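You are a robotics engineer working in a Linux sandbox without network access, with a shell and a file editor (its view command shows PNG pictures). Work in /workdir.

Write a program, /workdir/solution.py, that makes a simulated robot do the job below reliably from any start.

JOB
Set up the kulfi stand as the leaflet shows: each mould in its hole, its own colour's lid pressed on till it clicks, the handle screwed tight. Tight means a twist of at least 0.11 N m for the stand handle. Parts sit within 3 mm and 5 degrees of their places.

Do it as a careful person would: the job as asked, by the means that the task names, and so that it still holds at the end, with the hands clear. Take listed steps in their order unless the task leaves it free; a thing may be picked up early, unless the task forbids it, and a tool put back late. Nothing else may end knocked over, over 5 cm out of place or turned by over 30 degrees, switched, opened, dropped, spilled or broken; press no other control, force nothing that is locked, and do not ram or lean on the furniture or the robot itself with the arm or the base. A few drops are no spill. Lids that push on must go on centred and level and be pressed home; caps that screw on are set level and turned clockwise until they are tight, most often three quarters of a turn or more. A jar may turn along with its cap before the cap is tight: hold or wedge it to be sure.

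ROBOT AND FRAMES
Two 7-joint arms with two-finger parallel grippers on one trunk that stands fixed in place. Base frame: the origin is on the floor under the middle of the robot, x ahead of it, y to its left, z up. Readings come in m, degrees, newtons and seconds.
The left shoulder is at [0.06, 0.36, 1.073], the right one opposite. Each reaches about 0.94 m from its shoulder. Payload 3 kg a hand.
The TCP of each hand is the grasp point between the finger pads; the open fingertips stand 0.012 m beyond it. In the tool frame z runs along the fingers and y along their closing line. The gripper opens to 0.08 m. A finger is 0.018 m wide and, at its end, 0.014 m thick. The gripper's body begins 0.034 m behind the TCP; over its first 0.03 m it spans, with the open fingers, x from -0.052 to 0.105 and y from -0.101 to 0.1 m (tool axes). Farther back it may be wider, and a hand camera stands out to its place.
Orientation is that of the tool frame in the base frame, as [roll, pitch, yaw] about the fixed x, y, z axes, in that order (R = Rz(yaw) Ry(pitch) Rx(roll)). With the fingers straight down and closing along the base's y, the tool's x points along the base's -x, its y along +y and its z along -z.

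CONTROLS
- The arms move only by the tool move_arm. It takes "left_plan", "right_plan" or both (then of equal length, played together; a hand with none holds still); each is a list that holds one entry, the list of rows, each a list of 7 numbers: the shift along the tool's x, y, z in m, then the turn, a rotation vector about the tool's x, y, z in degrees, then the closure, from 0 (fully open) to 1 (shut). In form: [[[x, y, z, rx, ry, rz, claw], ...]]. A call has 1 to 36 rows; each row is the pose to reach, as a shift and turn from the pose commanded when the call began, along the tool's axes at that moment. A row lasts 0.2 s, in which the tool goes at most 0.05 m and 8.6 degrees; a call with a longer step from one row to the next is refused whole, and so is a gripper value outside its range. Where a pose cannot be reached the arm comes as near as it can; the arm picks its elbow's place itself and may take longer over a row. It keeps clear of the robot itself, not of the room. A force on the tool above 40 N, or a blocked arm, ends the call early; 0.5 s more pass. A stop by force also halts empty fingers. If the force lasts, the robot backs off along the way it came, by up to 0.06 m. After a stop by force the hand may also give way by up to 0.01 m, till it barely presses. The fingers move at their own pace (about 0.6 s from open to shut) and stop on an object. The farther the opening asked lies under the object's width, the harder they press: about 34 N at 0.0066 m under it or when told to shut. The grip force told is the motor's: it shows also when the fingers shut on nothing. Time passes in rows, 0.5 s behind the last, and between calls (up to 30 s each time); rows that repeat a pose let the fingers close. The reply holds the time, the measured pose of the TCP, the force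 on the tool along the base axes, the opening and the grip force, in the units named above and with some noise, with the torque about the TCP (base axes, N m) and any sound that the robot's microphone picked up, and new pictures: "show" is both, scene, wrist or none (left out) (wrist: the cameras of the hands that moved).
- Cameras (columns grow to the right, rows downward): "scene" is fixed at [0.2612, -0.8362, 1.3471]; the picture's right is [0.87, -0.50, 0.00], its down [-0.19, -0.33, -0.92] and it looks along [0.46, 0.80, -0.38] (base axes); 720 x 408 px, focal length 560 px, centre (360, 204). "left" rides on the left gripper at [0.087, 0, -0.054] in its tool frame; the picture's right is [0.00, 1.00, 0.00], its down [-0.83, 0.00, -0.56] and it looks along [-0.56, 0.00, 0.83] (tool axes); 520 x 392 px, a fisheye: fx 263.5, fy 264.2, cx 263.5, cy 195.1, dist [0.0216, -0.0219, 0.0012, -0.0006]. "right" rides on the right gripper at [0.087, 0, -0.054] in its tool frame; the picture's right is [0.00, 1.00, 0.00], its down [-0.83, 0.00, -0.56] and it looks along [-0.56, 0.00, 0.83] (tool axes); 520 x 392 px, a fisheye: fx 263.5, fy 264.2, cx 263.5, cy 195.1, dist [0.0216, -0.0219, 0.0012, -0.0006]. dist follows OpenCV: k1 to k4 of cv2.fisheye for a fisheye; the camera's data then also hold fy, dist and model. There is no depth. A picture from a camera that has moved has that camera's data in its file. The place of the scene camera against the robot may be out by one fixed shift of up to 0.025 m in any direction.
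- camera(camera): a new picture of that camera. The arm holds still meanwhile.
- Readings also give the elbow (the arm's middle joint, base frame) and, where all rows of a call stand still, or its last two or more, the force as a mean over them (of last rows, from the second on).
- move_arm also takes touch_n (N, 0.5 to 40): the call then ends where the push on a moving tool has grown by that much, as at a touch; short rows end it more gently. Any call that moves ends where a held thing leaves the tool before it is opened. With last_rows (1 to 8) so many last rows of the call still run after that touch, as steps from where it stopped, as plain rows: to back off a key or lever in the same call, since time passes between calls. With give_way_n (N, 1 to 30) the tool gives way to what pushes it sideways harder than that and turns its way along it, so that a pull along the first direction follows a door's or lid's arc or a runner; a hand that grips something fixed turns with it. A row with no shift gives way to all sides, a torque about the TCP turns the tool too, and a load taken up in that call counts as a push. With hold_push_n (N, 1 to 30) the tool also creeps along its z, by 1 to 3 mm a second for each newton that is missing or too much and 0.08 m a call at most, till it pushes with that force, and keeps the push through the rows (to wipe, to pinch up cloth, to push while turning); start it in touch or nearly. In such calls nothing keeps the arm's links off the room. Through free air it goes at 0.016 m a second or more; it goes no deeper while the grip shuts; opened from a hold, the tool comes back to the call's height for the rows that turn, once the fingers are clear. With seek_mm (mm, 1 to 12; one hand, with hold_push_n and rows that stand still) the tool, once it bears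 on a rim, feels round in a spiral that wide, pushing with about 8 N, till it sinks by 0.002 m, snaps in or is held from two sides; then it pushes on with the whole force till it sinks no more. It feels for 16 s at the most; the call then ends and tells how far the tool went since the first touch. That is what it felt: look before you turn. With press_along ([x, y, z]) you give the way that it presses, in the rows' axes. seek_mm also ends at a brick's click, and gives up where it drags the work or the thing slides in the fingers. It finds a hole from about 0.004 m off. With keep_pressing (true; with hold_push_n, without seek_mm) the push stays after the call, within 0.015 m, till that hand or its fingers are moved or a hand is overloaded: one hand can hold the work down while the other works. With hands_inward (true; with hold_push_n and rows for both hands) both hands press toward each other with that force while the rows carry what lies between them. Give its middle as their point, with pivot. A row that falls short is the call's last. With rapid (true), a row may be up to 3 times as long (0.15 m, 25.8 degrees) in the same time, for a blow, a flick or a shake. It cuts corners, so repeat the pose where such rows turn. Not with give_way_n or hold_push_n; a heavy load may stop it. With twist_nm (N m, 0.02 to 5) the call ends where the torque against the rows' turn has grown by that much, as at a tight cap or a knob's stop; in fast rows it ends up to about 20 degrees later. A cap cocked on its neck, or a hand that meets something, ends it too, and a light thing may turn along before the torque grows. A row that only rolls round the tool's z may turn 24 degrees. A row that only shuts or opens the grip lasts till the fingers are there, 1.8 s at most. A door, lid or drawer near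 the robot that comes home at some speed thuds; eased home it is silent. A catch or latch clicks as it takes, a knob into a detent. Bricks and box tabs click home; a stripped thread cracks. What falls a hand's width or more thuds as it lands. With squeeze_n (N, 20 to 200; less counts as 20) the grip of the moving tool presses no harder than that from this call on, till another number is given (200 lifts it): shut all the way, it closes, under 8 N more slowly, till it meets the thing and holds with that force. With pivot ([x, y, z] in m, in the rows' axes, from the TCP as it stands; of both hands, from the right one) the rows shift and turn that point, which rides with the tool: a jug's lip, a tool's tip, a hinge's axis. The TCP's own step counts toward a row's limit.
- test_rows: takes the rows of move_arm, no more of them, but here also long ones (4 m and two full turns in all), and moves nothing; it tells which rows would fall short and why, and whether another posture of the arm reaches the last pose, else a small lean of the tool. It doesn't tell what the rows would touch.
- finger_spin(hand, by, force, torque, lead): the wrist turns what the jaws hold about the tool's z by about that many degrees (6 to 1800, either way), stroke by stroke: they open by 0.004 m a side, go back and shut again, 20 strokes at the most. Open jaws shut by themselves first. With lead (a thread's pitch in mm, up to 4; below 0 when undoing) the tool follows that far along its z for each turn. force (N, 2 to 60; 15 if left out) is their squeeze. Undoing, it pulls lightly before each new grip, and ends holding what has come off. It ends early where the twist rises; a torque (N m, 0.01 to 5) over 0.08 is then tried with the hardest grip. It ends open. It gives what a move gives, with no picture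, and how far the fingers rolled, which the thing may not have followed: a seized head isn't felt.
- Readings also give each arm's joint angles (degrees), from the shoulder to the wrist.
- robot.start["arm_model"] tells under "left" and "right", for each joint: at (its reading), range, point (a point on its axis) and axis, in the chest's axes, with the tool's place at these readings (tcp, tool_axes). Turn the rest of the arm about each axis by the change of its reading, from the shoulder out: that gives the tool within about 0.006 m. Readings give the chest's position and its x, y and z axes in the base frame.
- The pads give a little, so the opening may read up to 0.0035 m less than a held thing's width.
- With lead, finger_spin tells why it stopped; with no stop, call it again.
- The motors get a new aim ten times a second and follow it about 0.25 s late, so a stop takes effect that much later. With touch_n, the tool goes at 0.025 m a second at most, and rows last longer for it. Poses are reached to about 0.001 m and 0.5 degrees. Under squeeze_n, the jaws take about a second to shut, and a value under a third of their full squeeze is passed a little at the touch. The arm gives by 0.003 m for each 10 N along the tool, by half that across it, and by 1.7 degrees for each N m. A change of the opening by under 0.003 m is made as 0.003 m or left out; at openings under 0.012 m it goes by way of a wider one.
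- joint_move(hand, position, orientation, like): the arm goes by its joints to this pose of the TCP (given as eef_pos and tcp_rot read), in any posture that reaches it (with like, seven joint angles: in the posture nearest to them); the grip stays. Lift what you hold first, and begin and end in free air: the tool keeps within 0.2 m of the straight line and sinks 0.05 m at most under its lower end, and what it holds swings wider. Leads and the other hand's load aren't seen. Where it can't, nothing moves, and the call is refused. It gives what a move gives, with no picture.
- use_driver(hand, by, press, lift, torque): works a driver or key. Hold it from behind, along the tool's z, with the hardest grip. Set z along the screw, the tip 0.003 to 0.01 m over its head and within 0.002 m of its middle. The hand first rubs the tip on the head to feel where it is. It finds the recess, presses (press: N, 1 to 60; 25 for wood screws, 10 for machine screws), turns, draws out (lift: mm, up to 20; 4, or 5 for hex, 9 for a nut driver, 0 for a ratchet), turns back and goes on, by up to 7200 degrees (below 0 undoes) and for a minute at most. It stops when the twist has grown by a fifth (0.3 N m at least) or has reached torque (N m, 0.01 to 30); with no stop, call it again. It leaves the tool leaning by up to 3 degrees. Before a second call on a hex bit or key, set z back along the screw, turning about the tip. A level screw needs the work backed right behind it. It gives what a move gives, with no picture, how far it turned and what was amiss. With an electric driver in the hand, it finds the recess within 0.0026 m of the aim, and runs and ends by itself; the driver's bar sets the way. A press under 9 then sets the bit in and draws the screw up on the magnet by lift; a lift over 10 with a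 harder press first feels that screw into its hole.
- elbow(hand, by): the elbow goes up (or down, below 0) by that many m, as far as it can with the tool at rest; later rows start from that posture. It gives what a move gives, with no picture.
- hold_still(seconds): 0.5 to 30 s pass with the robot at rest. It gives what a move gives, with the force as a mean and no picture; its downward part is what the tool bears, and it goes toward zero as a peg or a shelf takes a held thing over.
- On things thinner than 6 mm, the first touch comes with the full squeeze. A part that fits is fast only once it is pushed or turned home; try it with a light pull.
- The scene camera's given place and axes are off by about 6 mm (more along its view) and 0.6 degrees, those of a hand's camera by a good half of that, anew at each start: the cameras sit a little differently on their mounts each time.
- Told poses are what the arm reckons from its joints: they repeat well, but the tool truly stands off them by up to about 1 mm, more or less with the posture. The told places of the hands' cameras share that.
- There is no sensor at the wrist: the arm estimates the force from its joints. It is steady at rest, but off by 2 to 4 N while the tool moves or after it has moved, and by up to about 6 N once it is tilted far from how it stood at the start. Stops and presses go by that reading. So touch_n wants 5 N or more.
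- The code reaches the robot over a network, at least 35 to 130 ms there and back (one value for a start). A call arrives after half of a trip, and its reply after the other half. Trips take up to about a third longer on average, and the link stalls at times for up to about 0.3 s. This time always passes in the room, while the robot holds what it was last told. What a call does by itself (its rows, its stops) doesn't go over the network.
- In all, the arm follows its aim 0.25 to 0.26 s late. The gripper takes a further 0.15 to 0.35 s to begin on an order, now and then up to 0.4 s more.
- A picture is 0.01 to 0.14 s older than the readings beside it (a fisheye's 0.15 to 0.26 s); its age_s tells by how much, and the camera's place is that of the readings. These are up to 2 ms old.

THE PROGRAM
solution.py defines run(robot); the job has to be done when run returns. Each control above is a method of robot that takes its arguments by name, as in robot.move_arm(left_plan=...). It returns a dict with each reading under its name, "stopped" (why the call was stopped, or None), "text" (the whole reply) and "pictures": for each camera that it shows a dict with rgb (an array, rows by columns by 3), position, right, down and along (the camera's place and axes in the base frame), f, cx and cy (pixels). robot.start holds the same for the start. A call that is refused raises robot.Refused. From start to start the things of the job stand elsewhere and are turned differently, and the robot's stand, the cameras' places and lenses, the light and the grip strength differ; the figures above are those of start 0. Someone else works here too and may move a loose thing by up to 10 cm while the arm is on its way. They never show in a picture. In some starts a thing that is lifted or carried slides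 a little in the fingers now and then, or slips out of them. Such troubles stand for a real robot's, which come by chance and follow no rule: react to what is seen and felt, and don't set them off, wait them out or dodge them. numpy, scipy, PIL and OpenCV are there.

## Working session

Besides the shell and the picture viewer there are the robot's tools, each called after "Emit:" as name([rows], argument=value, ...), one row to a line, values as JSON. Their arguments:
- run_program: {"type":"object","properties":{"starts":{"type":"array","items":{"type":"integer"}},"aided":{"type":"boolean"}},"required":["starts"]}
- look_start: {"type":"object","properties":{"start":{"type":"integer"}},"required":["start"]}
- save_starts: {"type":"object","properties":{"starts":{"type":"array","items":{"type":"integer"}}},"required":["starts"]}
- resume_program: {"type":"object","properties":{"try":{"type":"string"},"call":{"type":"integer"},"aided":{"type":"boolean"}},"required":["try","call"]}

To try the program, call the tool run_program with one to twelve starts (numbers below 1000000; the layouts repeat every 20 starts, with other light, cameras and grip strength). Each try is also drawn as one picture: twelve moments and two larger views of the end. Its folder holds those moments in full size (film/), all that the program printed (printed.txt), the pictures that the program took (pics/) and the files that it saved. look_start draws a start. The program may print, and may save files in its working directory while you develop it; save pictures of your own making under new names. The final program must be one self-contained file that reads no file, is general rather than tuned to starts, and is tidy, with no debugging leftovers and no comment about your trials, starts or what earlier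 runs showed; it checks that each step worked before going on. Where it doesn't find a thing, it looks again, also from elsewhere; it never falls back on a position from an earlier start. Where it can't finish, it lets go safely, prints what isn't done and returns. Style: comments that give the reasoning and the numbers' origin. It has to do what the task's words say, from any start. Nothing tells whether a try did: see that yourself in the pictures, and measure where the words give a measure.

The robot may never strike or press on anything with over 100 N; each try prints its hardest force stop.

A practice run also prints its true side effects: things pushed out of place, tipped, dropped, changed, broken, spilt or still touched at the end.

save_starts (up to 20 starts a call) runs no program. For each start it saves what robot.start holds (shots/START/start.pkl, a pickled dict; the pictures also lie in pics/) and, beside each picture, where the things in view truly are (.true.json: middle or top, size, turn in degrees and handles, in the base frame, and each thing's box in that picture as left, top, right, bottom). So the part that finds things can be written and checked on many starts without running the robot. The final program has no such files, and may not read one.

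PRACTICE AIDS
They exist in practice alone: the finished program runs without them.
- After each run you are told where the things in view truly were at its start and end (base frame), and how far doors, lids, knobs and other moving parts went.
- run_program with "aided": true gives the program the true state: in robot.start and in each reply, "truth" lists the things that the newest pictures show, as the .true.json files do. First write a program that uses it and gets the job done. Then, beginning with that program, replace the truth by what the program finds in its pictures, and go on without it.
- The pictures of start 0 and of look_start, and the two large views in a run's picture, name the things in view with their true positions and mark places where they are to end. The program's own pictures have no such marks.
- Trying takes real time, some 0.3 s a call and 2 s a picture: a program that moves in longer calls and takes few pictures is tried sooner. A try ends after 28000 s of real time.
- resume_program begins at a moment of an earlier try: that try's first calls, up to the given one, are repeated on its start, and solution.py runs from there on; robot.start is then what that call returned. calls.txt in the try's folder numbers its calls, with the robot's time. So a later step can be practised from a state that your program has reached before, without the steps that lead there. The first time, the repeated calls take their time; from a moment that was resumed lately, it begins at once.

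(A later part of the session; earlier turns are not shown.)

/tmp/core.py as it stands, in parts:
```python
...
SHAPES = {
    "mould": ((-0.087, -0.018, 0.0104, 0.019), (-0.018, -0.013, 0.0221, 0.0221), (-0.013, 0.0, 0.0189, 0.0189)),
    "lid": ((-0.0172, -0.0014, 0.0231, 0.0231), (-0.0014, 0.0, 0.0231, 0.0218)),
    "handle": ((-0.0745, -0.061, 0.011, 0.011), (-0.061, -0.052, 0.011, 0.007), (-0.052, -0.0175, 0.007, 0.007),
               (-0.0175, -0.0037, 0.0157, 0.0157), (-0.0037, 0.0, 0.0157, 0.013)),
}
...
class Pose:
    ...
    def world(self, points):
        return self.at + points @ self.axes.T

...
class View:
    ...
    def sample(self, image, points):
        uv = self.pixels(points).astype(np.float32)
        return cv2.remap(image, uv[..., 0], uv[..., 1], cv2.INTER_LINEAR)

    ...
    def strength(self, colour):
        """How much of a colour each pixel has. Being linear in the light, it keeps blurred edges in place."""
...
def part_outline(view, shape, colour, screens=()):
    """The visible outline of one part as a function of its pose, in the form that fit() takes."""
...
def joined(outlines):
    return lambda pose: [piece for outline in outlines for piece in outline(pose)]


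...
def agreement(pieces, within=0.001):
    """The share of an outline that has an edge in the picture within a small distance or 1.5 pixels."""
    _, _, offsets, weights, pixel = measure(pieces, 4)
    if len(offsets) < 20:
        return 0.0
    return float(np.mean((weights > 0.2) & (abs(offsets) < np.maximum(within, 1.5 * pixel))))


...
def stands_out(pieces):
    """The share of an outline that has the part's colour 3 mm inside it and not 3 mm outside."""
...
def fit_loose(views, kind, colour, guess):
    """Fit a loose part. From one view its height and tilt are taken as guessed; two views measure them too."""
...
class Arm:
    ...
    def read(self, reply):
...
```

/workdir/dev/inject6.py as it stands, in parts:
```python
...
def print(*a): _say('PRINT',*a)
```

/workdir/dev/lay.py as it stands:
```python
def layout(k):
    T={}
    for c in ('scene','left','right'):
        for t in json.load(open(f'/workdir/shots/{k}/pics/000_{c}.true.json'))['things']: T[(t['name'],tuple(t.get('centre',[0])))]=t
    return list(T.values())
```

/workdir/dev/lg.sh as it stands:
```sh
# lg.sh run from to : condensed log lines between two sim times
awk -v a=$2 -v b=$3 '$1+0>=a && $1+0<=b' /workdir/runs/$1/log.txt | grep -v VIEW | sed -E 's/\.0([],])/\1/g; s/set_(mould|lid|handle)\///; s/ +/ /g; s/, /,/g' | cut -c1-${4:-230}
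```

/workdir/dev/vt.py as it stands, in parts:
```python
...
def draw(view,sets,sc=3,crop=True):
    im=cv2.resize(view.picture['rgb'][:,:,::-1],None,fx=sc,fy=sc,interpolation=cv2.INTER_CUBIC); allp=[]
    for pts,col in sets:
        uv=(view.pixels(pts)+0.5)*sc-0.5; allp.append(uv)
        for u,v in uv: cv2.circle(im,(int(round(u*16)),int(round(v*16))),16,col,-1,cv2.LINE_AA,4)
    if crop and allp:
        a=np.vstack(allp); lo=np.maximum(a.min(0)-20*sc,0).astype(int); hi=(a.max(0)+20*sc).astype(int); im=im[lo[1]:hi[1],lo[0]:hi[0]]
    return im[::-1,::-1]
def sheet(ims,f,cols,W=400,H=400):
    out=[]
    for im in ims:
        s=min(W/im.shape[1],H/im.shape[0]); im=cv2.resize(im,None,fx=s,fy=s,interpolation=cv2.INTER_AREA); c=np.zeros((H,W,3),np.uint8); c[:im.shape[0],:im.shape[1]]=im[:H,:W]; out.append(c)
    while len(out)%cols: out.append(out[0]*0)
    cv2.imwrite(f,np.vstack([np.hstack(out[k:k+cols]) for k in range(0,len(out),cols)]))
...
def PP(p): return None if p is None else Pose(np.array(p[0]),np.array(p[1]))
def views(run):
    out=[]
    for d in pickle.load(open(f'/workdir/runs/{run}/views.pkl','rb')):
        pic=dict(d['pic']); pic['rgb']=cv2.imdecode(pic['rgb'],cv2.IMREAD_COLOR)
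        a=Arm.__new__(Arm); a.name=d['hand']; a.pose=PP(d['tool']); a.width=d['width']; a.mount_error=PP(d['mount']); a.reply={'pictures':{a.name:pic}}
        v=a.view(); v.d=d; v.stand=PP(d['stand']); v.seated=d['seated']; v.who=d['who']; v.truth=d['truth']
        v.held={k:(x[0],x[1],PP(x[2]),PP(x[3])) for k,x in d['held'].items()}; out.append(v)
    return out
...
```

```bash
cd /workdir && sh dev/lg.sh 025_start858 0 100000 220 | tail -70
```

```text
 1.2 #1 l _work/prepare/find_stand/<genexpr> 3 [332.8,46.6,1144.7] [-180,0,-180] w 0.0799 F [0.2,0.1,0.2] T 0.01 q [42,-26,6,134,3,72,47] miss [0,0,0]
 2.6 #2 r _work/prepare/find_stand/<genexpr> 3 [476.6,-362.9,1125.2] [180,0,180] w 0.0799 F [-0.1,-0.1,-0.2] T 0.01 q [-1,-25,0,136,0,69,-0] miss [0,0,0]
 4.0 #3 r _work/prepare/park 3 [548.7,-433.3,1112.4] [180,4.7,-179.8] w 0.0799 F [-2.1,-2.7,-0.1] T -0.09 q [-4,-13,-5,128,-0,60,-8] miss [-0.1,-0.4,0.4]
 7.0 #4 l _work/prepare/calibrate_camera 12 [618.5,-122.6,1056.5] [-179.7,11.9,110.1] w 0.0799 F [0.1,0.9,0.5] T 0.13 q [36,30,4,82,5,58,-32] miss [-0.3,0.3,-0.5]
 9.9 #5 l _work/prepare/calibrate_camera 12 [619,-123.2,1056.9] [-179.7,5.1,-179.9] w 0.0799 F [0.6,2.1,0.9] T 0.08 q [49,34,-11,73,3,69,40] miss [0.2,-0.3,-0.1]
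 12.5 #6 l _work/prepare/calibrate_camera 10 [619.1,-123,1057.1] [-179.8,8.4,-125.2] w 0.0799 F [-0.5,2.1,-0.2] T 0.23 q [56,40,-20,65,4,78,94] miss [0.3,-0.1,0.1]
 12.5 #6 CAL left [-1.1,1.8,-8.4] [-0.09,-0.13,-0.09] err [0.5,-0.3,-0] tilt 0.0/0
 15.0 #7 l _work/prepare/park 9 [552.7,188.9,1112.1] [180,5,-180] w 0.0799 F [1.7,0.3,0.4] T 0.17 q [45,-10,-24,124,-6,61,24] miss [-0.8,0.2,0.1]
 18.0 #8 r _work/prepare/calibrate_camera 12 [624.3,-121.2,1057.1] [180,12.2,-110.2] w 0.0799 F [0.4,-0.8,-2] T 0.06 q [14,8,7,113,10,52,-55] miss [0.8,0.1,0.1]
 21.0 #9 r _work/prepare/calibrate_camera 12 [624.5,-121.5,1056.7] [-180,5.1,-179.9] w 0.0799 F [-1.6,-2.6,1.5] T 0.09 q [21,9,3,110,-3,56,25] miss [1,-0.2,-0.3]
 23.5 #10 r _work/prepare/calibrate_camera 10 [624,-121.4,1057.4] [179.8,8,125] w 0.0799 F [-1,-1.9,2.5] T -0.07 q [26,11,-1,107,-9,61,84] miss [0.5,-0.1,0.4]
 23.5 #10 CAL right [0.7,1.2,4.7] [-0.15,0.16,0.07] err [-0.1,-1.1,-0] tilt 0.0/0
 26.1 #11 r _work/prepare/park 9 [552.6,-431.6,1112.7] [-180,5,180] w 0.0799 F [-1.4,0.1,-0.2] T 0.14 q [12,-14,-19,128,-4,60,-5] miss [-0.3,0.5,0.7]
 27.2 #12 l _work/prepare/survey 3 [553.2,187.9,1112.2] [179.9,5,-179.9] w 0.0799 F [-0.2,1.8,0.3] T 0.06 q [45,-9,-24,123,-6,61,24] miss [0.3,0,0.2]
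 30.9 #13 r _work/prepare/survey 3 [552.5,-431.8,1112.8] [-179.9,5,179.7] w 0.0799 F [0.5,-1.6,-0.3] T 0.16 q [12,-14,-19,128,-4,60,-4] miss [-0.4,0.3,0.8]
 30.9 #13 LOOSE [('mp',[723,60,889]),('mo',[721,141,888]),('mg',[718,220,888]),('lp',[574,135,882]),('lo',[570,216,881]),('lg',[575,56,881]),('mp',[726,-290,889]),('mo',[725,-451,889]),('mg',[725,-370,889]),('lp',[578,-2
 30.9 #13 PICK right handle white merit 12.0 [0,-10,0] [627,-572.8,939.5] [0,-0,1] err [0,-0.8,-0] tilt 0.0/0
 36.5 #14 r _work/pick/close_in/measure_loose 9 [614.5,-572.8,1001.5] [-179.8,10,-179.7] w 0.0799 F [-1.4,0.7,-0.1] T 0.18 q [4,9,-27,122,11,42,-30] miss [-0.4,0,0.7]
 36.5 #14 PICK right handle white merit 12.0 [0,-10,0] [627.9,-572.6,939.5] [0,-0,1] err [0.9,-0.6,0] tilt 0.0/0
 37.9 #15 r _work/pick 1 [618.9,-573.2,981.4] [179.9,10.2,179.9] w 0.05 F [-0.9,-1.2,-1.3] T 0.18 q [4,12,-26,122,14,39,-31] miss [-0.3,-0.6,0.3]
 40.6 #16 r _work/pick 11 {'touch_n': 10} [628,-572.4,931.4] [179.9,10.2,179.8] w 0.05 F [-1.4,-1.1,0.4] T 0.02 q [5,18,-26,121,21,34,-36] miss [0.1,0.2,-0.5]
 42.7 #17 r _work/pick 2 {'squeeze_n': 200} [627.7,-572.5,931.6] [-179.9,9.9,179.9] w 0.0308 F [-2.3,-1.7,-1.3] T 0.0 q [5,18,-27,121,20,34,-35]
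 43.8 #18 r _work/pick 3 [627.8,-572.7,962.2] [-179.9,9.9,179.8] w 0.0308 F [-1.2,-2.6,-1.7] T -0.08 q [6,15,-28,120,17,38,-33] miss [-0.2,-0.2,0.6]
 43.8 #18 PLACE right handle None merit 12.0 [25,-10,0] tilt 0
 46.4 #19 r _work/seat_handle/lower_on/line_up 10 [624.8,-318.6,1059.4] [-179.9,9.7,-165.9] w 0.0308 F [-0.2,-2,-0.5] T 0.11 q [20,-1,-16,124,2,47,-11] miss [-0.2,0.4,-0.6]
 46.4 #19 PRINT INJECT white handle [-3,254,128]
 47.8 #20 r _work/seat_handle/lower_on/line_up 2 [625.2,-319.1,1059.5] [-179.9,9.8,-165.9] w 0.0429 F [-0.4,-0.9,0.3] T 0.14 q [20,-1,-16,124,2,47,-12] heard: thud
 49.3 #21 r _work/seat_handle/lower_on/line_up 2 [625.2,-319.1,1059.5] [-179.9,9.8,-165.9] w 0.0 F [-0.4,-1,0.2] T 0.16 q [20,-1,-16,124,2,47,-12]
 54.3 #22 r _work/seat_handle/lower_on/line_up 22 [622.3,-121.9,1054.6] [-179.9,10,-155.2] w 0.0 F [-1.5,-1.7,-0.4] T 0.09 q [26,7,-4,115,1,48,-2]
 54.3 #22 PRINT Setback: the white handle slipped out of the right hand.
 55.3 #23 r _work/recover/withdraw 2 [614.1,-125.6,1103.1] [-179.8,10,-155.2] w 0.0 F [-2.1,-2,-1.2] T 0.11 q [26,3,-3,113,0,54,-2] miss [-0.3,-0.1,-0.7]
 57.4 #24 r _work/recover/withdraw/park 8 [554.6,-433,1111.8] [179.6,4.9,-179.6] w 0.0 F [-1.1,-0.8,-0.4] T 0.1 q [15,-14,-22,128,-5,60,-5] miss [1.7,-0.9,-0.2]
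 60.0 #25 r _work/look_at_place 10 [622.9,-122.3,1085.8] [-179.8,9.7,-157.2] w 0.0494 F [-1.5,-0.1,-0.2] T 0.22 q [29,5,-6,112,0,53,-0] miss [-0,-0.2,-1.2]
 60.0 #25 STAND q 0.82 moved 0.5 err [0.2,-1.5,-0] tilt 0.0/0 yaw 32.2
 60.0 #25 SEATED None handle False q 0.02 [0.3,-1,-0.3]
 62.9 #26 r _work/park 8 [555.4,-431.6,1111.4] [179.9,4.9,-179.9] w 0.0494 F [-1.5,0.7,0.7] T 0.01 q [16,-14,-23,128,-5,60,-4] miss [2.2,0.9,-0.6]
 64.1 #27 l _work/survey 3 [552.8,187.8,1112.4] [179.9,5,-179.9] w 0.0799 F [0.7,2.2,-0.5] T 0.11 q [44,-9,-24,123,-6,61,24] miss [-0.4,0.3,0.4]
 68.7 #28 r _work/survey 3 [553.5,-433,1111.2] [179.9,4.9,-179.9] w 0.0494 F [-0.2,-0.2,0.5] T 0.06 q [16,-14,-23,128,-6,60,-4] miss [0.3,-0.5,-0.8]
 68.7 #28 LOOSE [('mp',[724,60,889]),('mo',[721,140,888]),('mg',[718,220,888]),('lp',[574,135,882]),('lo',[571,216,881]),('lg',[575,56,881]),('mo',[726,-451,889]),('mg',[726,-371,889]),('lp',[578,-290,882]),('lp',[726,-2
 68.7 #28 PICK right handle white merit 12.0 [0,-10,0] [623.8,-320,939.5] [0,-0,1] err [-0.2,-1,1] tilt 0.0/0
 73.3 #29 r _work/pick/close_in/measure_loose 4 [611.3,-320.5,1060.1] [180,10,-179.8] w 0.0794 F [-2.8,-1,1.1] T 0.1 q [21,-3,-17,127,-2,46,6] miss [-0.4,-0.5,0.1]
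 76.8 #30 r _work/pick/close_in/measure_loose 4 {'touch_n': 10} [615,-370.1,1020.7] [179.9,10,-179.7] w 0.0794 F [-1.8,-0.9,-0.3] T 0.17 q [18,0,-19,129,1,41,-2] miss [-0.3,-0.2,-0.1]
 80.0 #31 r _work/pick/close_in/measure_loose 4 {'touch_n': 10} [612.1,-320.1,1000.3] [179.9,10,179.8] w 0.0794 F [-2.6,-2.4,-1.4] T 0.3 q [21,2,-16,131,-0,38,5] miss [0.4,-0.1,-0.5]
 80.0 #31 PICK right handle white merit 12.0 [0,-10,0] [624.8,-319.6,938.4] [-0.01,0.02,1] err [1.2,-1.5,-0.1] tilt 1.4/0
 81.4 #32 r _work/pick 1 [616.5,-320.3,980.1] [179.9,10,179.7] w 0.0494 F [-1.9,-2.8,0.9] T 0.27 q [20,4,-16,131,1,35,4] miss [0.3,-0.5,0.1]
 84.2 #33 r _work/pick 11 {'touch_n': 10} [625,-319.6,930.9] [179.9,10,179.7] w 0.0494 F [-0.8,-0.9,0.8] T 0.05 q [20,11,-15,131,4,29,1] miss [0.1,0.2,0.2]
 85.5 #34 r _work/pick 2 {'squeeze_n': 200} [625,-319.4,931] [-179.7,10.3,-179.7] w 0.0302 F [-1.7,-1.5,0.4] T 0.07 q [20,11,-15,131,4,28,2]
 86.7 #35 r _work/pick 3 [624.9,-319.6,960.5] [-179.7,10.3,-179.7] w 0.0302 F [-1.5,-0.2,-2.2] T 0.27 q [20,8,-16,130,2,32,3] miss [-0,0.1,-0.3]
 86.7 #35 PLACE right handle None merit 12.0 [25,-10,0] tilt 0
 89.5 #36 r _work/seat_handle/lower_on/line_up 11 [623.9,-122.4,1054.3] [179.8,9.7,-155] w 0.0302 F [-2.4,-2.4,-0.9] T 0.12 q [28,7,-5,115,2,48,-3] miss [0.5,0,-0.3]
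 89.5 #36 HELD handle q 0.63 change [2.7,-0.9,3.3] [0.5,-12.7,-0.1] | fit err [6.8,1.2,-3.6] tilt 12.9/1 | prior err [0.8,-0.3,-0.8] tilt 0.2/1 
 89.5 #36 STAND q 0.77 moved 0.7 err [-0.1,-0.9,-0] tilt 0.0/0 yaw 32.2
 89.5 #36 PLACE right handle None merit 12.0 [25,3,1] tilt 0
 91.3 #37 r _work/seat_handle/lower_on/line_up 4 [623.7,-120.7,1058.2] [179.7,-3,-155] w 0.0302 F [-2,-3.1,-0.5] T -0.01 q [28,13,-5,102,1,67,-3] miss [-0.2,-0.2,0.3]
 91.3 #37 HELD handle q 0.44 change [2.7,0.4,4.6] [1.1,-14.5,-0.1] | fit err [11.9,3.3,-8.4] tilt 14.8/13 | prior err [5.9,0.8,-5.2] tilt 0.3/13 kept
 91.3 #37 STAND q 0.84 moved 0.3 err [-0.1,-1.1,-0] tilt 0.0/0 yaw 32.3
 93.4 #38 r _work/seat_handle/lower_on 2 [624.4,-120.9,1034.5] [179.3,-3.6,-155] w 0.0302 F [-0.9,-1.1,-0.7] T -0.06 q [31,15,-9,104,3,65,-4] miss [0.6,-0.2,-0.4]
 96.2 #39 r _work/seat_handle/lower_on 10 {'touch_n': 7} [623.6,-120.5,1009.4] [179.8,-3.1,-155] w 0.0302 F [-2.2,-0.7,0.8] T -0.01 q [31,16,-8,106,3,61,-4] stopped in row 10 (right hand): the force on the tool changed b
 97.5 #40 r _work 2 [623.6,-120.4,1009.4] [179.8,-3.1,-155] w 0.0502 F [-1.6,-0.5,0.4] T -0.02 q [31,16,-8,106,3,61,-4]
 99.1 #41 r _work 5 [623.4,-121.4,1084.2] [179.8,-3.1,-155] w 0.0502 F [0.4,-0.9,-0.8] T -0.17 q [30,12,-8,100,2,71,-3] miss [-0.2,-0.9,-0.2]
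 99.1 #41 STAND q 0.85 moved 1.5 err [0.2,-0.3,-0] tilt 0.0/0 yaw 32.3
 99.1 #41 SEATED None handle True q 0.52 [-0.1,-0.2,-1.6]
 99.1 #41 PRINT Not done: rest.
```

```bash
cd /workdir && grep -H "HELD handle" runs/*/log.txt | sed 's/runs\///; s/\/log.txt//' | cut -c1-200 | tail -110
```

```text
011_start27: 483.4 #211 HELD handle q 0.74 change [7.1, 0.9, -1.5] [0.5, -8.4, -0.1] | fit err [1.6, 1.6, -0.3] tilt 8.2/0 | prior err [3.4, 2.0, -1.0] tilt 0.3/0 
011_start27: 490.6 #215 HELD handle q 0.70 change [-1.4, -0.1, -4.1] [-0.1, 4.6, 0.0] | fit err [0.3, 0.3, 3.2] tilt 4.9/9 | prior err [1.8, 1.2, -1.0] tilt 0.3/9 
011_start32: 462.8 #212 HELD handle q 0.79 change [6.6, -0.2, -2.2] [0.4, -7.8, -0.1] | fit err [1.8, 0.6, 0.9] tilt 7.7/0 | prior err [3.1, 1.9, -0.5] tilt 0.2/0 
011_start32: 468.2 #216 HELD handle q 0.73 change [-0.6, 0.3, -2.4] [-0.1, 2.1, 0.0] | fit err [1.1, 0.4, 3.0] tilt 2.1/8 | prior err [2.0, 0.5, 0.6] tilt 0.1/8 
011_start41: 477.5 #211 HELD handle q 0.74 change [0.7, 0.2, -4.8] [0.8, 0.6, -0.2] | fit err [0.4, 0.4, 4.0] tilt 1.1/1 | prior err [2.1, 1.9, -0.4] tilt 0.4/1 
011_start48: 498.4 #221 HELD handle q 0.73 change [0.5, -0.4, -3.7] [-0.2, 0.5, 0.0] | fit err [0.4, -0.7, 2.7] tilt 0.7/1 | prior err [1.4, 0.2, -0.8] tilt 0.2/1 
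011_start65: 477.8 #212 HELD handle q 0.67 change [-1.7, -0.3, -0.9] [-0.4, 0.7, 0.1] | fit err [1.4, 1.3, 0.5] tilt 1.0/0 | prior err [0.6, 0.7, -0.7] tilt 0.3/0 kept
011_start74: 486.7 #223 HELD handle q 0.74 change [1.6, 0.3, -5.2] [0.1, 0.1, -0.0] | fit err [-1.5, -0.5, 4.2] tilt 0.2/0 | prior err [0.7, 0.7, -0.6] tilt 0.2/0 
011_start99: 657.1 #332 HELD handle q 0.58 change [-1.4, -0.1, 3.3] [0.1, -4.2, -0.0] | fit err [1.9, 0.2, -6.1] tilt 4.4/0 | prior err [-2.1, -2.4, -3.2] tilt 0.2/0 
011_start99: 658.8 #333 HELD handle q 0.66 change [0.5, 0.0, -1.2] [0.3, 1.1, -0.0] | fit err [0.3, -1.0, -4.7] tilt 1.1/4 | prior err [1.3, -0.1, -5.8] tilt 0.1/4 kept
011_start99: 664.0 #337 HELD handle q 0.65 change [0.1, -0.2, -0.9] [0.3, 0.9, -0.0] | fit err [0.5, -0.7, -4.8] tilt 1.0/4 | prior err [1.0, -0.0, -5.7] tilt 0.1/4 kept
012_start103: 465.3 #214 HELD handle q 0.79 change [2.3, -0.7, -2.0] [-0.0, -0.8, 0.0] | fit err [-1.0, -1.5, 1.2] tilt 1.0/0 | prior err [0.6, 0.0, -0.4] tilt 0.2/0 
012_start104: 457.4 #211 HELD handle q 0.75 change [2.6, -0.4, -3.0] [-0.0, -0.9, 0.0] | fit err [-1.4, -1.1, 1.8] tilt 1.0/0 | prior err [0.6, 0.5, -0.6] tilt 0.1/0 
012_start106: 471.9 #213 HELD handle q 0.73 change [1.0, 0.3, -1.9] [0.1, -0.0, -0.0] | fit err [-1.1, -0.6, 1.7] tilt 0.2/0 | prior err [0.1, -0.2, 0.0] tilt 0.3/0 
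012_start109: 485.6 #214 HELD handle q 0.81 change [1.2, 0.6, -1.9] [0.3, -0.7, -0.0] | fit err [-1.1, -0.6, 1.7] tilt 0.7/0 | prior err [0.0, -0.4, 0.0] tilt 0.3/0 
012_start110: 484.2 #217 HELD handle q 0.72 change [0.5, 0.0, -1.9] [-0.1, 0.8, 0.0] | fit err [-0.6, -0.4, 1.0] tilt 0.6/1 | prior err [0.7, 0.1, -0.8] tilt 0.6/1 kept
012_start111: 507.5 #228 HELD handle q 0.72 change [1.2, 0.9, -2.3] [0.4, -0.5, -0.1] | fit err [-1.2, 0.1, 1.1] tilt 0.7/0 | prior err [0.2, -0.0, -1.0] tilt 0.1/0 
012_start113: 474.4 #216 HELD handle q 0.79 change [1.1, -0.9, -1.0] [-0.5, -0.3, 0.1] | fit err [-0.8, -0.5, 0.2] tilt 0.5/0 | prior err [-0.1, 0.6, -0.6] tilt 0.2/0 kept
012_start115: 489.0 #213 HELD handle q 0.82 change [0.8, -0.3, 1.1] [-0.6, -1.2, 0.1] | fit err [0.1, 0.3, -1.2] tilt 1.7/1 | prior err [0.0, 0.1, -0.0] tilt 0.3/1 kept
012_start117: 492.3 #228 HELD handle q 0.86 change [0.8, 0.4, -1.2] [0.1, -0.2, -0.0] | fit err [-1.3, 0.1, 1.1] tilt 0.1/0 | prior err [-0.4, 0.3, 0.0] tilt 0.3/0 kept
012_start117: 497.6 #232 HELD handle q 0.86 change [0.4, 0.6, -0.7] [0.0, -0.0, -0.0] | fit err [-1.2, -0.4, 0.8] tilt 0.3/0 | prior err [-0.4, -0.6, 0.2] tilt 0.3/0 kept
012_start118: 474.9 #213 HELD handle q 0.71 change [1.2, -0.2, -2.8] [-0.2, -0.4, 0.0] | fit err [-1.1, -0.4, 2.0] tilt 0.5/0 | prior err [0.1, 0.3, -0.5] tilt 0.1/0 
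012_start119: 496.2 #222 HELD handle q 0.84 change [1.9, 0.1, -2.8] [0.4, -0.4, -0.1] | fit err [-1.7, -1.6, 1.8] tilt 0.7/1 | prior err [-0.2, -0.1, -0.7] tilt 0.2/1 
012_start127: 467.4 #211 HELD handle q 0.77 change [0.8, -0.7, -1.3] [-0.4, -0.1, 0.1] | fit err [-0.6, -0.5, 1.1] tilt 0.8/1 | prior err [-0.0, 0.4, -0.0] tilt 0.3/1 kept
013_start200: 575.5 #253 HELD handle q 0.86 change [1.8, 0.6, 11.3] [-0.2, 0.4, 0.0] | fit err [-0.1, -0.7, -0.3] tilt 0.3/0 | prior err [0.4, -1.2, 11.2] tilt 0.2/0 
013_start207: 570.5 #264 HELD handle q 0.77 change [0.4, 0.2, -1.0] [0.1, -0.1, -0.0] | fit err [-1.3, -0.3, 0.3] tilt 0.3/0 | prior err [-0.8, -0.1, -0.6] tilt 0.1/0 kept
013_start216: 564.6 #249 HELD handle q 0.50 change [0.9, 0.0, 2.1] [-0.0, 13.7, -0.1] | fit err [0.0, -6.9, 4.4] tilt 49.9/35 | prior err [-0.1, -1.5, 0.2] tilt 36.1/35 kept
013_start216: 578.5 #255 HELD handle q 0.77 change [2.5, 0.9, -2.1] [0.4, 0.2, -0.1] | fit err [-0.6, 1.1, 1.1] tilt 0.7/1 | prior err [1.4, -1.4, -0.3] tilt 0.2/1 
014_start300: 536.2 #241 HELD handle q 0.86 change [-3.2, -0.8, 2.7] [-0.7, 2.0, 0.1] | fit  | prior  
014_start301: 507.8 #226 HELD handle q 0.78 change [1.0, 0.0, -1.7] [0.2, -0.2, -0.0] | fit  | prior  kept
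014_start302: 508.9 #220 HELD handle q 0.79 change [1.9, -0.7, -1.9] [-0.3, -0.1, 0.1] | fit  | prior  
014_start303: 477.2 #215 HELD handle q 0.77 change [2.1, 1.0, 2.2] [1.3, -3.2, -0.2] | fit  | prior  
014_start304: 482.9 #223 HELD handle q 0.72 change [-0.4, 0.5, -1.9] [0.2, 1.7, -0.0] | fit  | prior  
014_start304: 488.7 #227 HELD handle q 0.81 change [0.8, -0.0, 4.1] [0.1, 1.0, -0.0] | fit  | prior  
014_start305: 484.1 #218 HELD handle q 0.81 change [0.5, 0.0, -1.0] [-0.2, -0.5, 0.0] | fit  | prior  kept
014_start306: 494.2 #215 HELD handle q 0.66 change [-0.1, -0.3, -1.4] [0.4, 0.9, -0.1] | fit  | prior  kept
014_start307: 471.9 #213 HELD handle q 0.82 change [1.6, 0.5, -1.8] [0.2, 0.0, -0.0] | fit  | prior  
014_start307: 477.3 #217 HELD handle q 0.82 change [-0.8, 0.4, 0.2] [0.1, 0.2, -0.0] | fit  | prior  kept
014_start308: 471.2 #213 HELD handle q 0.80 change [0.2, -1.0, -1.2] [-0.1, 0.1, 0.0] | fit  | prior  kept
014_start309: 485.1 #222 HELD handle q 0.72 change [1.6, 0.0, 1.7] [-0.3, -0.1, 0.1] | fit  | prior  
014_start310: 514.2 #227 HELD handle q 0.78 change [0.9, -0.1, -1.8] [0.2, -0.4, -0.0] | fit  | prior  
014_start310: 519.7 #231 HELD handle q 0.80 change [0.3, -0.1, -0.6] [-0.2, -0.3, 0.0] | fit  | prior  kept
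014_start311: 510.5 #233 HELD handle q 0.77 change [1.4, 0.4, -2.8] [0.2, -0.1, -0.0] | fit  | prior  
015_start200: 624.4 #275 HELD handle q 0.42 change [3.1, -0.9, -3.5] [0.0, -3.8, 0.5] | fit err [1.3, -1.3, 0.1] tilt 32.2/31 | prior err [0.7, 1.2, 2.4] tilt 36.1/31 kept
015_start200: 639.1 #281 HELD handle q 0.66 change [2.4, -0.2, 0.1] [-0.3, 3.0, 0.1] | fit err [-2.6, 2.4, 2.2] tilt 3.3/5 | prior err [1.1, 0.2, 2.6] tilt 0.2/5 
015_start213: 654.6 #303 HELD handle q 0.55 change [-0.1, 1.1, 1.5] [-0.0, 12.9, -0.7] | fit err [-0.1, -7.9, 4.5] tilt 48.9/34 | prior err [0.5, -3.0, -0.5] tilt 35.9/34 
015_start213: 669.0 #309 HELD handle q 0.75 change [-1.4, -0.7, -2.9] [-0.2, 16.1, 0.0] | fit err [-1.3, 0.0, 2.3] tilt 16.2/14 | prior err [6.9, -5.1, -2.3] tilt 0.1/14 
015_start213: 671.1 #310 HELD handle q 0.62 change [-1.1, -0.8, 0.0] [-0.0, 1.4, 0.0] | fit err [-2.2, -0.3, 1.6] tilt 1.6/2 | prior err [-1.8, 0.4, 1.1] tilt 0.3/2 kept
015_start213: 676.1 #314 HELD handle q 0.57 change [-1.0, -0.5, 0.1] [-0.2, 0.9, 0.1] | fit err [-2.1, -0.0, 1.5] tilt 0.6/2 | prior err [-2.3, 0.5, 1.1] tilt 0.5/2 kept
015_start213: 681.6 #318 HELD handle q 0.55 change [-0.9, -0.5, -0.3] [-0.2, 1.2, 0.1] | fit err [-2.1, 0.5, 2.0] tilt 1.3/2 | prior err [-1.8, 0.7, 1.3] tilt 0.3/2 kept
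015_start218: 682.5 #318 HELD handle q 0.51 change [2.1, -0.7, 1.4] [-0.0, 0.9, -0.1] | fit err [1.0, -1.0, 0.4] tilt 37.1/36 | prior err [0.2, -0.5, 2.5] tilt 36.2/36 kept
015_start218: 703.6 #328 HELD handle q 0.71 change [1.0, 0.7, 2.9] [0.0, 2.0, -0.0] | fit err [0.5, 0.1, 1.3] tilt 1.9/0 | prior err [1.4, -1.6, 4.3] tilt 0.2/0 
015_start218: 708.6 #332 HELD handle q 0.65 change [-0.9, -0.1, -0.5] [0.1, 0.7, -0.0] | fit err [0.5, 0.6, 2.4] tilt 0.6/2 | prior err [0.3, 0.8, 1.7] tilt 0.3/2 kept
015_start218: 713.6 #336 HELD handle q 0.64 change [0.3, -0.2, -0.8] [-0.1, 0.4, 0.0] | fit err [-0.6, 0.9, 2.1] tilt 0.4/2 | prior err [-0.0, 0.5, 1.4] tilt 0.2/2 kept
016_start312: 486.1 #214 HELD handle q 0.79 change [1.7, -0.3, -3.0] [-0.0, -0.1, 0.0] | fit  | prior  
016_start313: 478.4 #215 HELD handle q 0.74 change [1.1, -0.2, -1.4] [-0.3, -0.1, 0.1] | fit  | prior  
016_start314: 524.0 #231 HELD handle q 0.86 change [1.8, 0.3, -2.1] [0.2, -0.6, -0.0] | fit  | prior  
016_start315: 505.4 #224 HELD handle q 0.78 change [2.1, 0.3, -2.2] [-0.0, 0.0, 0.0] | fit  | prior  
016_start316: 484.0 #214 HELD handle q 0.74 change [2.0, -0.3, -2.6] [0.1, -0.3, -0.0] | fit  | prior  
016_start317: 472.1 #214 HELD handle q 0.79 change [1.4, 0.4, -1.9] [0.6, -0.3, -0.1] | fit  | prior  
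016_start318: 483.3 #215 HELD handle q 0.73 change [1.6, -0.1, -2.9] [-0.5, -0.2, 0.1] | fit  | prior  
016_start318: 488.5 #219 HELD handle q 0.72 change [-0.2, -0.2, 0.2] [-0.0, 0.2, 0.0] | fit  | prior  
016_start319: 473.7 #214 HELD handle q 0.82 change [1.6, 0.2, -2.1] [0.1, -0.6, -0.0] | fit  | prior  
016_start420: 494.2 #220 HELD handle q 0.75 change [1.4, -0.4, -1.8] [-0.3, -0.4, 0.1] | fit  | prior  
016_start421: 469.3 #213 HELD handle q 0.68 change [0.4, 0.7, -2.2] [-0.0, 0.4, 0.0] | fit  | prior  
016_start422: 470.1 #218 HELD handle q 0.81 change [1.4, -0.6, -2.2] [-0.8, 0.3, 0.1] | fit  | prior  
016_start423: 486.7 #216 HELD handle q 0.67 change [1.9, -0.3, -1.9] [-0.1, -1.0, 0.0] | fit  | prior  
017_start524: 483.2 #217 HELD handle q 0.75 change [1.3, -0.3, -1.9] [-0.2, -0.8, 0.0] | fit  | prior  
017_start545: 482.9 #214 HELD handle q 0.87 change [1.1, -0.1, -2.1] [-0.2, -0.4, 0.0] | fit  | prior  
017_start566: 504.9 #229 HELD handle q 0.85 change [2.7, 0.3, 12.1] [0.9, 0.2, -0.2] | fit  | prior  
017_start587: 515.7 #227 HELD handle q 0.80 change [1.2, -0.6, -1.9] [-0.6, -0.0, 0.1] | fit  | prior  
017_start608: 464.8 #213 HELD handle q 0.78 change [1.8, -0.2, -2.3] [0.3, -0.3, -0.0] | fit  | prior  
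017_start629: 496.8 #220 HELD handle q 0.83 change [-2.8, 0.2, 2.6] [-0.1, 1.9, 0.0] | fit  | prior  
017_start650: 492.6 #215 HELD handle q 0.71 change [-0.2, 0.6, -1.1] [0.3, 0.1, -0.1] | fit  | prior  
017_start671: 476.8 #216 HELD handle q 0.70 change [1.4, 1.0, -2.5] [0.8, -0.7, -0.1] | fit  | prior  
017_start692: 525.5 #227 HELD handle q 0.74 change [2.6, 0.7, -2.7] [0.8, -1.0, -0.1] | fit  | prior  
017_start713: 516.9 #228 HELD handle q 0.72 change [1.1, -0.7, -1.5] [-0.0, -0.4, 0.0] | fit  | prior  
017_start734: 486.9 #214 HELD handle q 0.77 change [1.4, -0.3, -2.5] [-0.3, -0.1, 0.0] | fit  | prior  
017_start756: 471.8 #213 HELD handle q 0.61 change [-1.0, 0.1, -2.5] [-0.7, 2.5, 0.1] | fit  | prior  
017_start756: 476.8 #217 HELD handle q 0.71 change [9.6, -1.3, 2.1] [-1.1, -10.0, 0.4] | fit  | prior  
017_start756: 478.6 #218 HELD handle q 0.68 change [-0.1, -0.3, -0.6] [-0.2, 0.3, -0.0] | fit  | prior  
020_start801: 679.2 #276 HELD handle q 0.73 change [-0.8, 0.8, -0.5] [1.1, 1.7, -0.3] | fit err [-0.3, 0.2, 0.7] tilt 2.2/1 | prior err [0.2, 0.4, 0.1] tilt 0.3/1 
020_start802: 777.7 #336 HELD handle q 0.72 change [0.8, -0.6, -0.8] [-0.2, -2.2, 0.0] | fit err [-0.6, -0.5, 1.7] tilt 2.1/2 | prior err [-1.3, -0.3, 1.1] tilt 0.1/2 
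020_start802: 783.0 #340 HELD handle q 0.71 change [0.2, -0.3, 0.0] [-0.1, -2.0, 0.0] | fit err [-0.7, -0.9, 1.3] tilt 1.9/2 | prior err [-1.7, -1.2, 1.3] tilt 0.1/2 
020_start802: 788.2 #344 HELD handle q 0.71 change [0.1, 0.2, -0.4] [-0.1, -1.9, 0.0] | fit err [-0.5, 0.0, 0.7] tilt 2.1/2 | prior err [-1.2, -0.7, 0.3] tilt 0.3/2 
020_start803: 639.4 #299 HELD handle q 0.75 change [1.2, 0.3, -2.0] [-0.0, 0.2, 0.0] | fit err [-1.8, -0.7, 1.3] tilt 0.0/0 | prior err [-0.1, -0.3, -0.4] tilt 0.1/0 
020_start804: 659.9 #301 HELD handle q 0.77 change [1.6, 0.5, -1.8] [0.5, -1.4, -0.1] | fit err [-2.0, -0.3, 1.7] tilt 1.5/1 | prior err [-1.1, 0.1, 0.3] tilt 0.1/1 
020_start804: 665.1 #305 HELD handle q 0.75 change [-0.9, -0.2, 0.6] [-0.1, 0.8, 0.0] | fit err [-1.4, -0.4, 1.5] tilt 0.7/1 | prior err [-1.8, -0.5, 1.9] tilt 0.2/1 
020_start806: 617.9 #273 HELD handle q 0.66 change [4.5, 0.1, -5.2] [-0.1, 0.9, 0.0] | fit err [-2.8, -1.3, 2.2] tilt 0.8/3 | prior err [3.1, 1.3, -1.5] tilt 0.2/3 
020_start806: 622.8 #277 HELD handle q 0.74 change [-0.5, 0.0, 0.4] [-0.0, 0.2, 0.0] | fit err [-2.6, -0.2, 1.9] tilt 0.2/2 | prior err [-2.9, -0.4, 2.1] tilt 0.1/2 
020_start806: 628.0 #281 HELD handle q 0.75 change [-0.4, 0.3, 0.5] [-0.1, -0.8, 0.0] | fit err [-2.6, -0.3, 1.5] tilt 0.9/1 | prior err [-3.4, -1.0, 1.8] tilt 0.1/1 
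020_start809: 661.1 #272 HELD handle q 0.64 change [1.6, 0.0, -1.9] [0.4, -3.7, -0.1] | fit err [-1.2, -0.8, 1.5] tilt 3.9/2 | prior err [-1.7, -0.8, -0.1] tilt 0.3/2 
021_start801: 862.8 #345 HELD handle q 0.76 change [2.4, 0.6, -3.0] [1.3, -0.5, -0.3] | fit err [-1.7, -0.4, 1.4] tilt 1.8/2 | prior err [0.4, 1.4, -0.9] tilt 0.3/2 
021_start806:1384.1 #573 HELD handle q 0.62 change [-7.1, -0.3, 0.9] [0.6, 1.6, -0.1] | fit err [5.5, 2.5, -6.7] tilt 1.5/10 | prior err [-0.4, 0.6, -7.0] tilt 0.3/10 
021_start811:1070.0 #482 HELD handle q 0.51 change [-2.0, 1.8, 1.0] [-0.3, 0.3, -2.4] | fit err [-0.4, -0.2, 0.9] tilt 36.5/36 | prior err [-0.2, -1.9, -0.6] tilt 36.1/36 kept
021_start811:1083.8 #488 HELD handle q 0.82 change [1.9, 0.3, -3.2] [-0.7, -0.6, 0.1] | fit err [-0.5, 1.5, 1.8] tilt 0.9/1 | prior err [0.7, -0.3, -0.9] tilt 0.1/1 
021_start811:1089.2 #492 HELD handle q 0.81 change [0.1, 0.1, 0.0] [0.1, -0.1, -0.0] | fit err [-0.4, 1.5, 1.4] tilt 0.4/1 | prior err [-0.3, 1.5, 1.4] tilt 0.3/1 
021_start811:1094.6 #496 HELD handle q 0.80 change [0.2, 0.1, 0.1] [0.1, 0.1, -0.0] | fit err [-0.8, 0.5, 1.7] tilt 0.4/1 | prior err [-0.6, 0.4, 1.8] tilt 0.5/1 
025_start843:  88.0 #36 HELD handle q 0.43 change [-3.1, -0.6, 2.8] [-0.5, 2.5, 0.1] | fit err [3.8, 1.7, -3.4] tilt 2.5/2 | prior err [1.9, 1.2, -1.1] tilt 0.1/2 kept
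025_start846:  85.3 #36 HELD handle q 0.47 change [0.7, 0.0, 5.9] [0.6, -12.2, -0.1] | fit err [6.5, 2.6, -4.7] tilt 12.3/0 | prior err [-1.1, -0.6, 0.4] tilt 0.1/0 kept
025_start849:  97.3 #38 HELD handle q 0.50 change [-1.7, 3.6, 2.7] [-0.2, 1.9, -3.9] | fit err [0.2, -0.8, 0.4] tilt 37.9/37 | prior err [1.3, -3.0, -0.4] tilt 35.8/37 kept
025_start849: 113.0 #44 HELD handle q 0.51 change [6.5, -0.3, -5.4] [0.6, -30.7, -0.1] | fit err [12.4, -8.8, 8.1] tilt 32.6/2 | prior err [2.4, -1.0, -1.9] tilt 0.2/2 kept
025_start851:  87.6 #36 HELD handle q 0.61 change [4.4, 0.3, 4.5] [0.9, -23.0, -0.2] | fit err [11.6, 5.3, -3.1] tilt 24.0/1 | prior err [1.1, 0.8, -1.1] tilt 0.3/1 
025_start851:  90.0 #37 HELD handle q 0.52 change [-0.7, 0.7, -5.3] [1.0, -5.7, 0.2] | fit err [14.3, 7.0, -2.0] tilt 5.7/24 | prior err [9.1, 4.7, -7.1] tilt 0.1/24 kept
025_start853:  81.5 #34 HELD handle q 0.54 change [-4.7, 0.4, 2.9] [-0.3, 2.6, 0.0] | fit err [3.1, 2.1, -3.4] tilt 2.7/0 | prior err [0.3, -0.0, -1.4] tilt 0.1/0 kept
025_start855: 143.9 #50 HELD handle q 0.46 change [-12.1, -2.8, 24.0] [0.1, 14.9, 1.0] | fit err [-0.6, 20.0, 4.0] tilt 51.0/37 | prior err [-2.8, 0.4, -0.8] tilt 35.9/37 kept
025_start855: 158.1 #56 HELD handle q 0.45 change [1.1, 0.9, -1.1] [0.8, -0.7, -0.1] | fit err [-1.1, 2.0, 2.0] tilt 1.0/1 | prior err [-0.7, 1.2, 1.0] tilt 0.1/1 kept
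025_start857:  83.2 #34 HELD handle q 0.55 change [0.7, 0.1, -1.4] [0.0, -0.6, -0.0] | fit err [-0.2, -0.5, 0.3] tilt 0.6/0 | prior err [0.3, -0.3, -1.0] tilt 0.2/0 kept
025_start858:  89.5 #36 HELD handle q 0.63 change [2.7, -0.9, 3.3] [0.5, -12.7, -0.1] | fit err [6.8, 1.2, -3.6] tilt 12.9/1 | prior err [0.8, -0.3, -0.8] tilt 0.2/1 
025_start858:  91.3 #37 HELD handle q 0.44 change [2.7, 0.4, 4.6] [1.1, -14.5, -0.1] | fit err [11.9, 3.3, -8.4] tilt 14.8/13 | prior err [5.9, 0.8, -5.2] tilt 0.3/13 kept
```

```bash
cd /workdir && sh dev/lg.sh 025_start840 40 100000 200 | grep -v "^ *[0-9.]* #[0-9]* [lr] " | head -50; cat > /tmp/a840.py <<'E'
exec(open('/workdir/dev/vt.py').read())
V=views('025_start840')
for k,v in enumerate(V): print(k,v.d['call'],v.d['hand'],v.who)
print([t for t in V[-1].truth if 'handle' in t['name'] or 'holder' in t['name']])
E
python3 /tmp/a840.py | cut -c1-900 | head -60
```

```text
 44.3 #18 PLACE right handle None merit 12.0 [30,-10,0] tilt 0
 45.7 #19 PRINT INJECT white handle [-1,18,128]
 52.5 #22 PRINT Setback: the white handle slipped out of the right hand.
 58.3 #25 STAND q 0.81 moved 0.8 err [0.1,-1.3,-0] tilt 0.0/0 yaw 30.5
 58.3 #25 SEATED None handle False q 0.00 [-0,0,-0]
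 65.4 #28 LOOSE [('mp',[826,149,889]),('mo',[826,229,889]),('mg',[826,309,888]),('lp',[678,229,882]),('lo',[678,309,881]),('lg',[678,150,881]),('mp',[816,-193,889]),('mo',[816,-355,888]),('mg',[816,-2
 65.4 #28 PICK right handle white merit 12.0 [87,-10,0] [769.6,-386.2,880] [0.05,0.99,0.09] err [5.6,-3.5,-7.3] tilt 85.0/78
 86.9 #33 PICK right handle white merit 12.0 [88,-10,0] [768.1,-386.4,880] [0.04,1,0.09] err [4.8,-3.8,-7.3] tilt 85.0/78
 105.2 #38 PICK right handle white merit 12.0 [87,-10,0] [769.3,-386.3,880] [0.04,1,0.09] err [5.6,-3.6,-7.3] tilt 85.0/78
 123.5 #43 PRINT Setback: the white handle is not clear from close by.
 126.7 #44 STAND q 0.83 moved 0.8 err [-0.3,-0.6,-0] tilt 0.0/0 yaw 30.5
 126.7 #44 SEATED None handle False q 0.00 [0,-0,0]
 135.3 #47 LOOSE [('mp',[826,150,889]),('mo',[827,229,888]),('mg',[826,309,888]),('lp',[678,229,882]),('lo',[678,309,881]),('lg',[678,150,881]),('mp',[816,-194,889]),('mo',[816,-355,888]),('mg',[816,-
 135.3 #47 PICK right handle white merit 12.0 [86,-10,0] [769.7,-386.3,880] [0.06,0.99,0.09] err [5.4,-3.5,-7.3] tilt 85.0/78
 156.3 #52 PICK right handle white merit 12.0 [88,-10,0] [768.9,-386.4,880] [0.04,1,0.09] err [5.4,-3.7,-7.3] tilt 85.0/78
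 174.6 #57 PICK right handle white merit 12.0 [87,-10,0] [769.1,-385.9,880] [0.05,1,0.09] err [5.3,-3.3,-7.3] tilt 85.0/78
 192.9 #62 PRINT Setback: the white handle is not clear from close by.
 196.0 #63 STAND q 0.80 moved 0.8 err [0,-1.3,-0] tilt 0.0/0 yaw 30.4
 196.0 #63 SEATED None handle False q 0.03 [0.5,0.2,1.9]
 203.2 #66 LOOSE [('mp',[826,149,889]),('mo',[826,229,888]),('mg',[826,309,888]),('lp',[678,229,882]),('lo',[678,309,881]),('lg',[678,150,881]),('mp',[816,-194,889]),('mo',[816,-355,888]),('mg',[815,-
 203.2 #66 PICK right handle white merit 12.0 [87,-10,-0] [768.9,-386.4,880] [0.05,1,0.09] err [5.2,-3.7,-7.3] tilt 85.0/78
 224.0 #71 PICK right handle white merit 12.0 [88,-10,0] [769.4,-385.9,880] [0.04,1,0.09] err [5.8,-3.2,-7.3] tilt 85.0/78
 242.4 #76 PICK right handle white merit 12.0 [87,-10,0] [769.2,-385.9,880] [0.05,1,0.09] err [5.4,-3.2,-7.3] tilt 85.0/78
 260.8 #81 PRINT Setback: the white handle is not clear from close by.
 264.0 #82 STAND q 0.79 moved 0.4 err [-0.2,-0.9,-0] tilt 0.0/0 yaw 30.4
 264.0 #82 SEATED None handle False q 0.00 [0,-0,0]
 272.6 #85 LOOSE [('mp',[826,149,889]),('mo',[826,229,888]),('mg',[826,309,888]),('lp',[678,229,882]),('lo',[678,309,881]),('lg',[678,150,881]),('mp',[817,-194,889]),('mo',[817,-355,889]),('mg',[816,-
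 272.6 #85 PICK right handle white merit 12.0 [88,-10,0] [769.5,-387,880] [0.04,1,0.09] err [6.1,-4.3,-7.3] tilt 85.0/78
 293.5 #90 PICK right handle white merit 12.0 [88,-10,0] [769.4,-386.1,880] [0.04,1,0.09] err [5.8,-3.4,-7.3] tilt 85.0/78
 311.8 #95 PICK right handle white merit 12.0 [87,-10,0] [769.4,-385.9,880] [0.05,0.99,0.09] err [5.4,-3.2,-7.3] tilt 85.0/78
 329.9 #100 PRINT Setback: the white handle is not clear from close by.
 329.9 #100 PRINT Not done: rest.
0 1 left _work/prepare/find_stand/<genexpr>
1 2 right _work/prepare/find_stand/<genexpr>
2 4 left _work/prepare/calibrate_camera
3 5 left _work/prepare/calibrate_camera
4 6 left _work/prepare/calibrate_camera
5 8 right _work/prepare/calibrate_camera
6 9 right _work/prepare/calibrate_camera
7 10 right _work/prepare/calibrate_camera
8 12 left _work/prepare/survey
9 13 right _work/prepare/survey
10 14 right _work/pick/close_in/measure_loose
11 25 right _work/look_at_place
12 27 left _work/survey
13 28 right _work/survey
14 30 right _work/pick/close_in/measure_loose
15 31 right _work/pick/close_in/measure_loose
16 32 left _work/pick/close_in/loose_parts
17 33 right _work/pick/close_in/loose_parts
18 35 right _work/pick/close_in/measure_loose
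19 36 right _work/pick/close_in/measure_loose
20 37 left _work/pick/close_in/loose_parts
21 38 right _work/pick/close_in/loose_parts
22 40 right _work/pick/close_in/measure_loose
23 41 right _work/pick/close_in/measure_loose
24 42 left _work/pick/close_in/loose_parts
25 43 right _work/pick/close_in/loose_parts
26 44 right _work/look_at_place
27 46 left _work/survey
28 47 right _work/survey
29 49 right _work/pick/close_in/measure_loose
30 50 right _work/pick/close_in/measure_loose
31 51 left _work/pick/close_in/loose_parts
32 52 right _work/pick/close_in/loose_parts
33 54 right _work/pick/close_in/measure_loose
34 55 right _work/pick/close_in/measure_loose
35 56 left _work/pick/close_in/loose_parts
36 57 right _work/pick/close_in/loose_parts
37 59 right _work/pick/close_in/measure_loose
38 60 right _work/pick/close_in/measure_loose
39 61 left _work/pick/close_in/loose_parts
40 62 right _work/pick/close_in/loose_parts
41 63 right _work/look_at_place
42 65 left _work/survey
43 66 right _work/survey
44 68 right _work/pick/close_in/measure_loose
45 69 right _work/pick/close_in/measure_loose
46 70 left _work/pick/close_in/loose_parts
47 71 right _work/pick/close_in/loose_parts
48 73 right _work/pick/close_in/measure_loose
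49 74 right _work/pick/close_in/measure_loose
50 75 left _work/pick/close_in/loose_parts
51 76 right _work/pick/close_in/loose_parts
52 78 right _work/pick/close_in/measure_loose
53 79 right _work/pick/close_in/measure_loose
54 80 left _work/pick/close_in/loose_parts
55 81 right _work/pick/close_in/loose_parts
56 82 right _work/look_at_place
57 84 left _work/survey
58 85 right _work/survey
59 87 right _work/pick/close_in/measure_loose
```

```bash
cd /workdir && cat > /tmp/a840.py <<'E'
exec(open('/workdir/dev/vt.py').read())
V=views('025_start840')
t=[t for t in V[15].truth if 'handle' in t['name']]; print(t)
g=[PP(p) for k,c,p in V[15].d['loose'] if k=='handle'][0]; print(g.at,g.axis)
ims=[]
for vs in ([V[15]],[V[14]],[V[15],V[14]]):
    for guess in (g,):
        q,p=fit_loose(vs,'handle','white',guess)
        ol=[part_outline(v,SHAPES['handle'],'white') for v in vs]
        line=p.world(np.linspace(0,-0.058,15)[None,:,None]*Z); w=vs[0].sample(vs[0].strength('white'),line)[0]
        print(len(vs),'%.2f'%q,p.at*1e3,p.axis,'stands',[stands_out(o(p)) for o in ol],'edges',agreement(joined(ol)(p)),w)
        for v,o in zip(vs,ol): ims.append(draw(v,[(o(p)[0][2],(0,0,255))],sc=4))
ims.append(V[15].picture['rgb'][::-1,::-1,::-1].copy()); ims.append(V[13].picture['rgb'][::-1,::-1,::-1].copy())
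sheet(ims,'/workdir/v/a840.png',3,500,400)
E
python3 /tmp/a840.py | cut -c1-900
```

```text
[{'name': 'stand handle', 'centre': [0.762, -0.42, 0.884], 'size': [0.032, 0.032, 0.075], 'yaw': -178.0, 'tilt': 78, 'foot_top_z': [0.859, 0.908]}, {'name': 'handle holder', 'centre': [0.764, -0.475, 0.869], 'size': [0.05, 0.05, 0.019], 'yaw': -88.0, 'tilt': 0, 'foot_top_z': [0.86, 0.879]}]
[ 0.77 -0.39  0.88] [0.05 0.99 0.09]
1 0.41 [ 759.94 -378.07  880.02] [-0.05  0.99  0.09] stands [0.40828402366863903] edges 0.4378698224852071 [ 40.81  35.79  33.73  63.62  70.43  72.08  75.09  80.65  97.6  102.34 105.3  104.43 102.2  102.96 106.81]
1 0.52 [ 760.24 -376.53  880.03] [-0.04  1.    0.09] stands [0.515527950310559] edges 0.5714285714285714 [ 70.02  65.74  74.51  99.3  103.24 101.26  91.2   86.78  88.13  84.03  81.36  80.75  80.9   79.59  77.14]
2 0.60 [ 761.23 -383.58  891.45] [-0.03  0.98  0.19] stands [0.6, 0.7515151515151515] edges 0.9090909090909091 [ 69.59  42.82  38.09  32.31  40.78  60.89  66.73  72.58  81.66  98.09 102.46 105.22 102.93 103.   107.  ]
```

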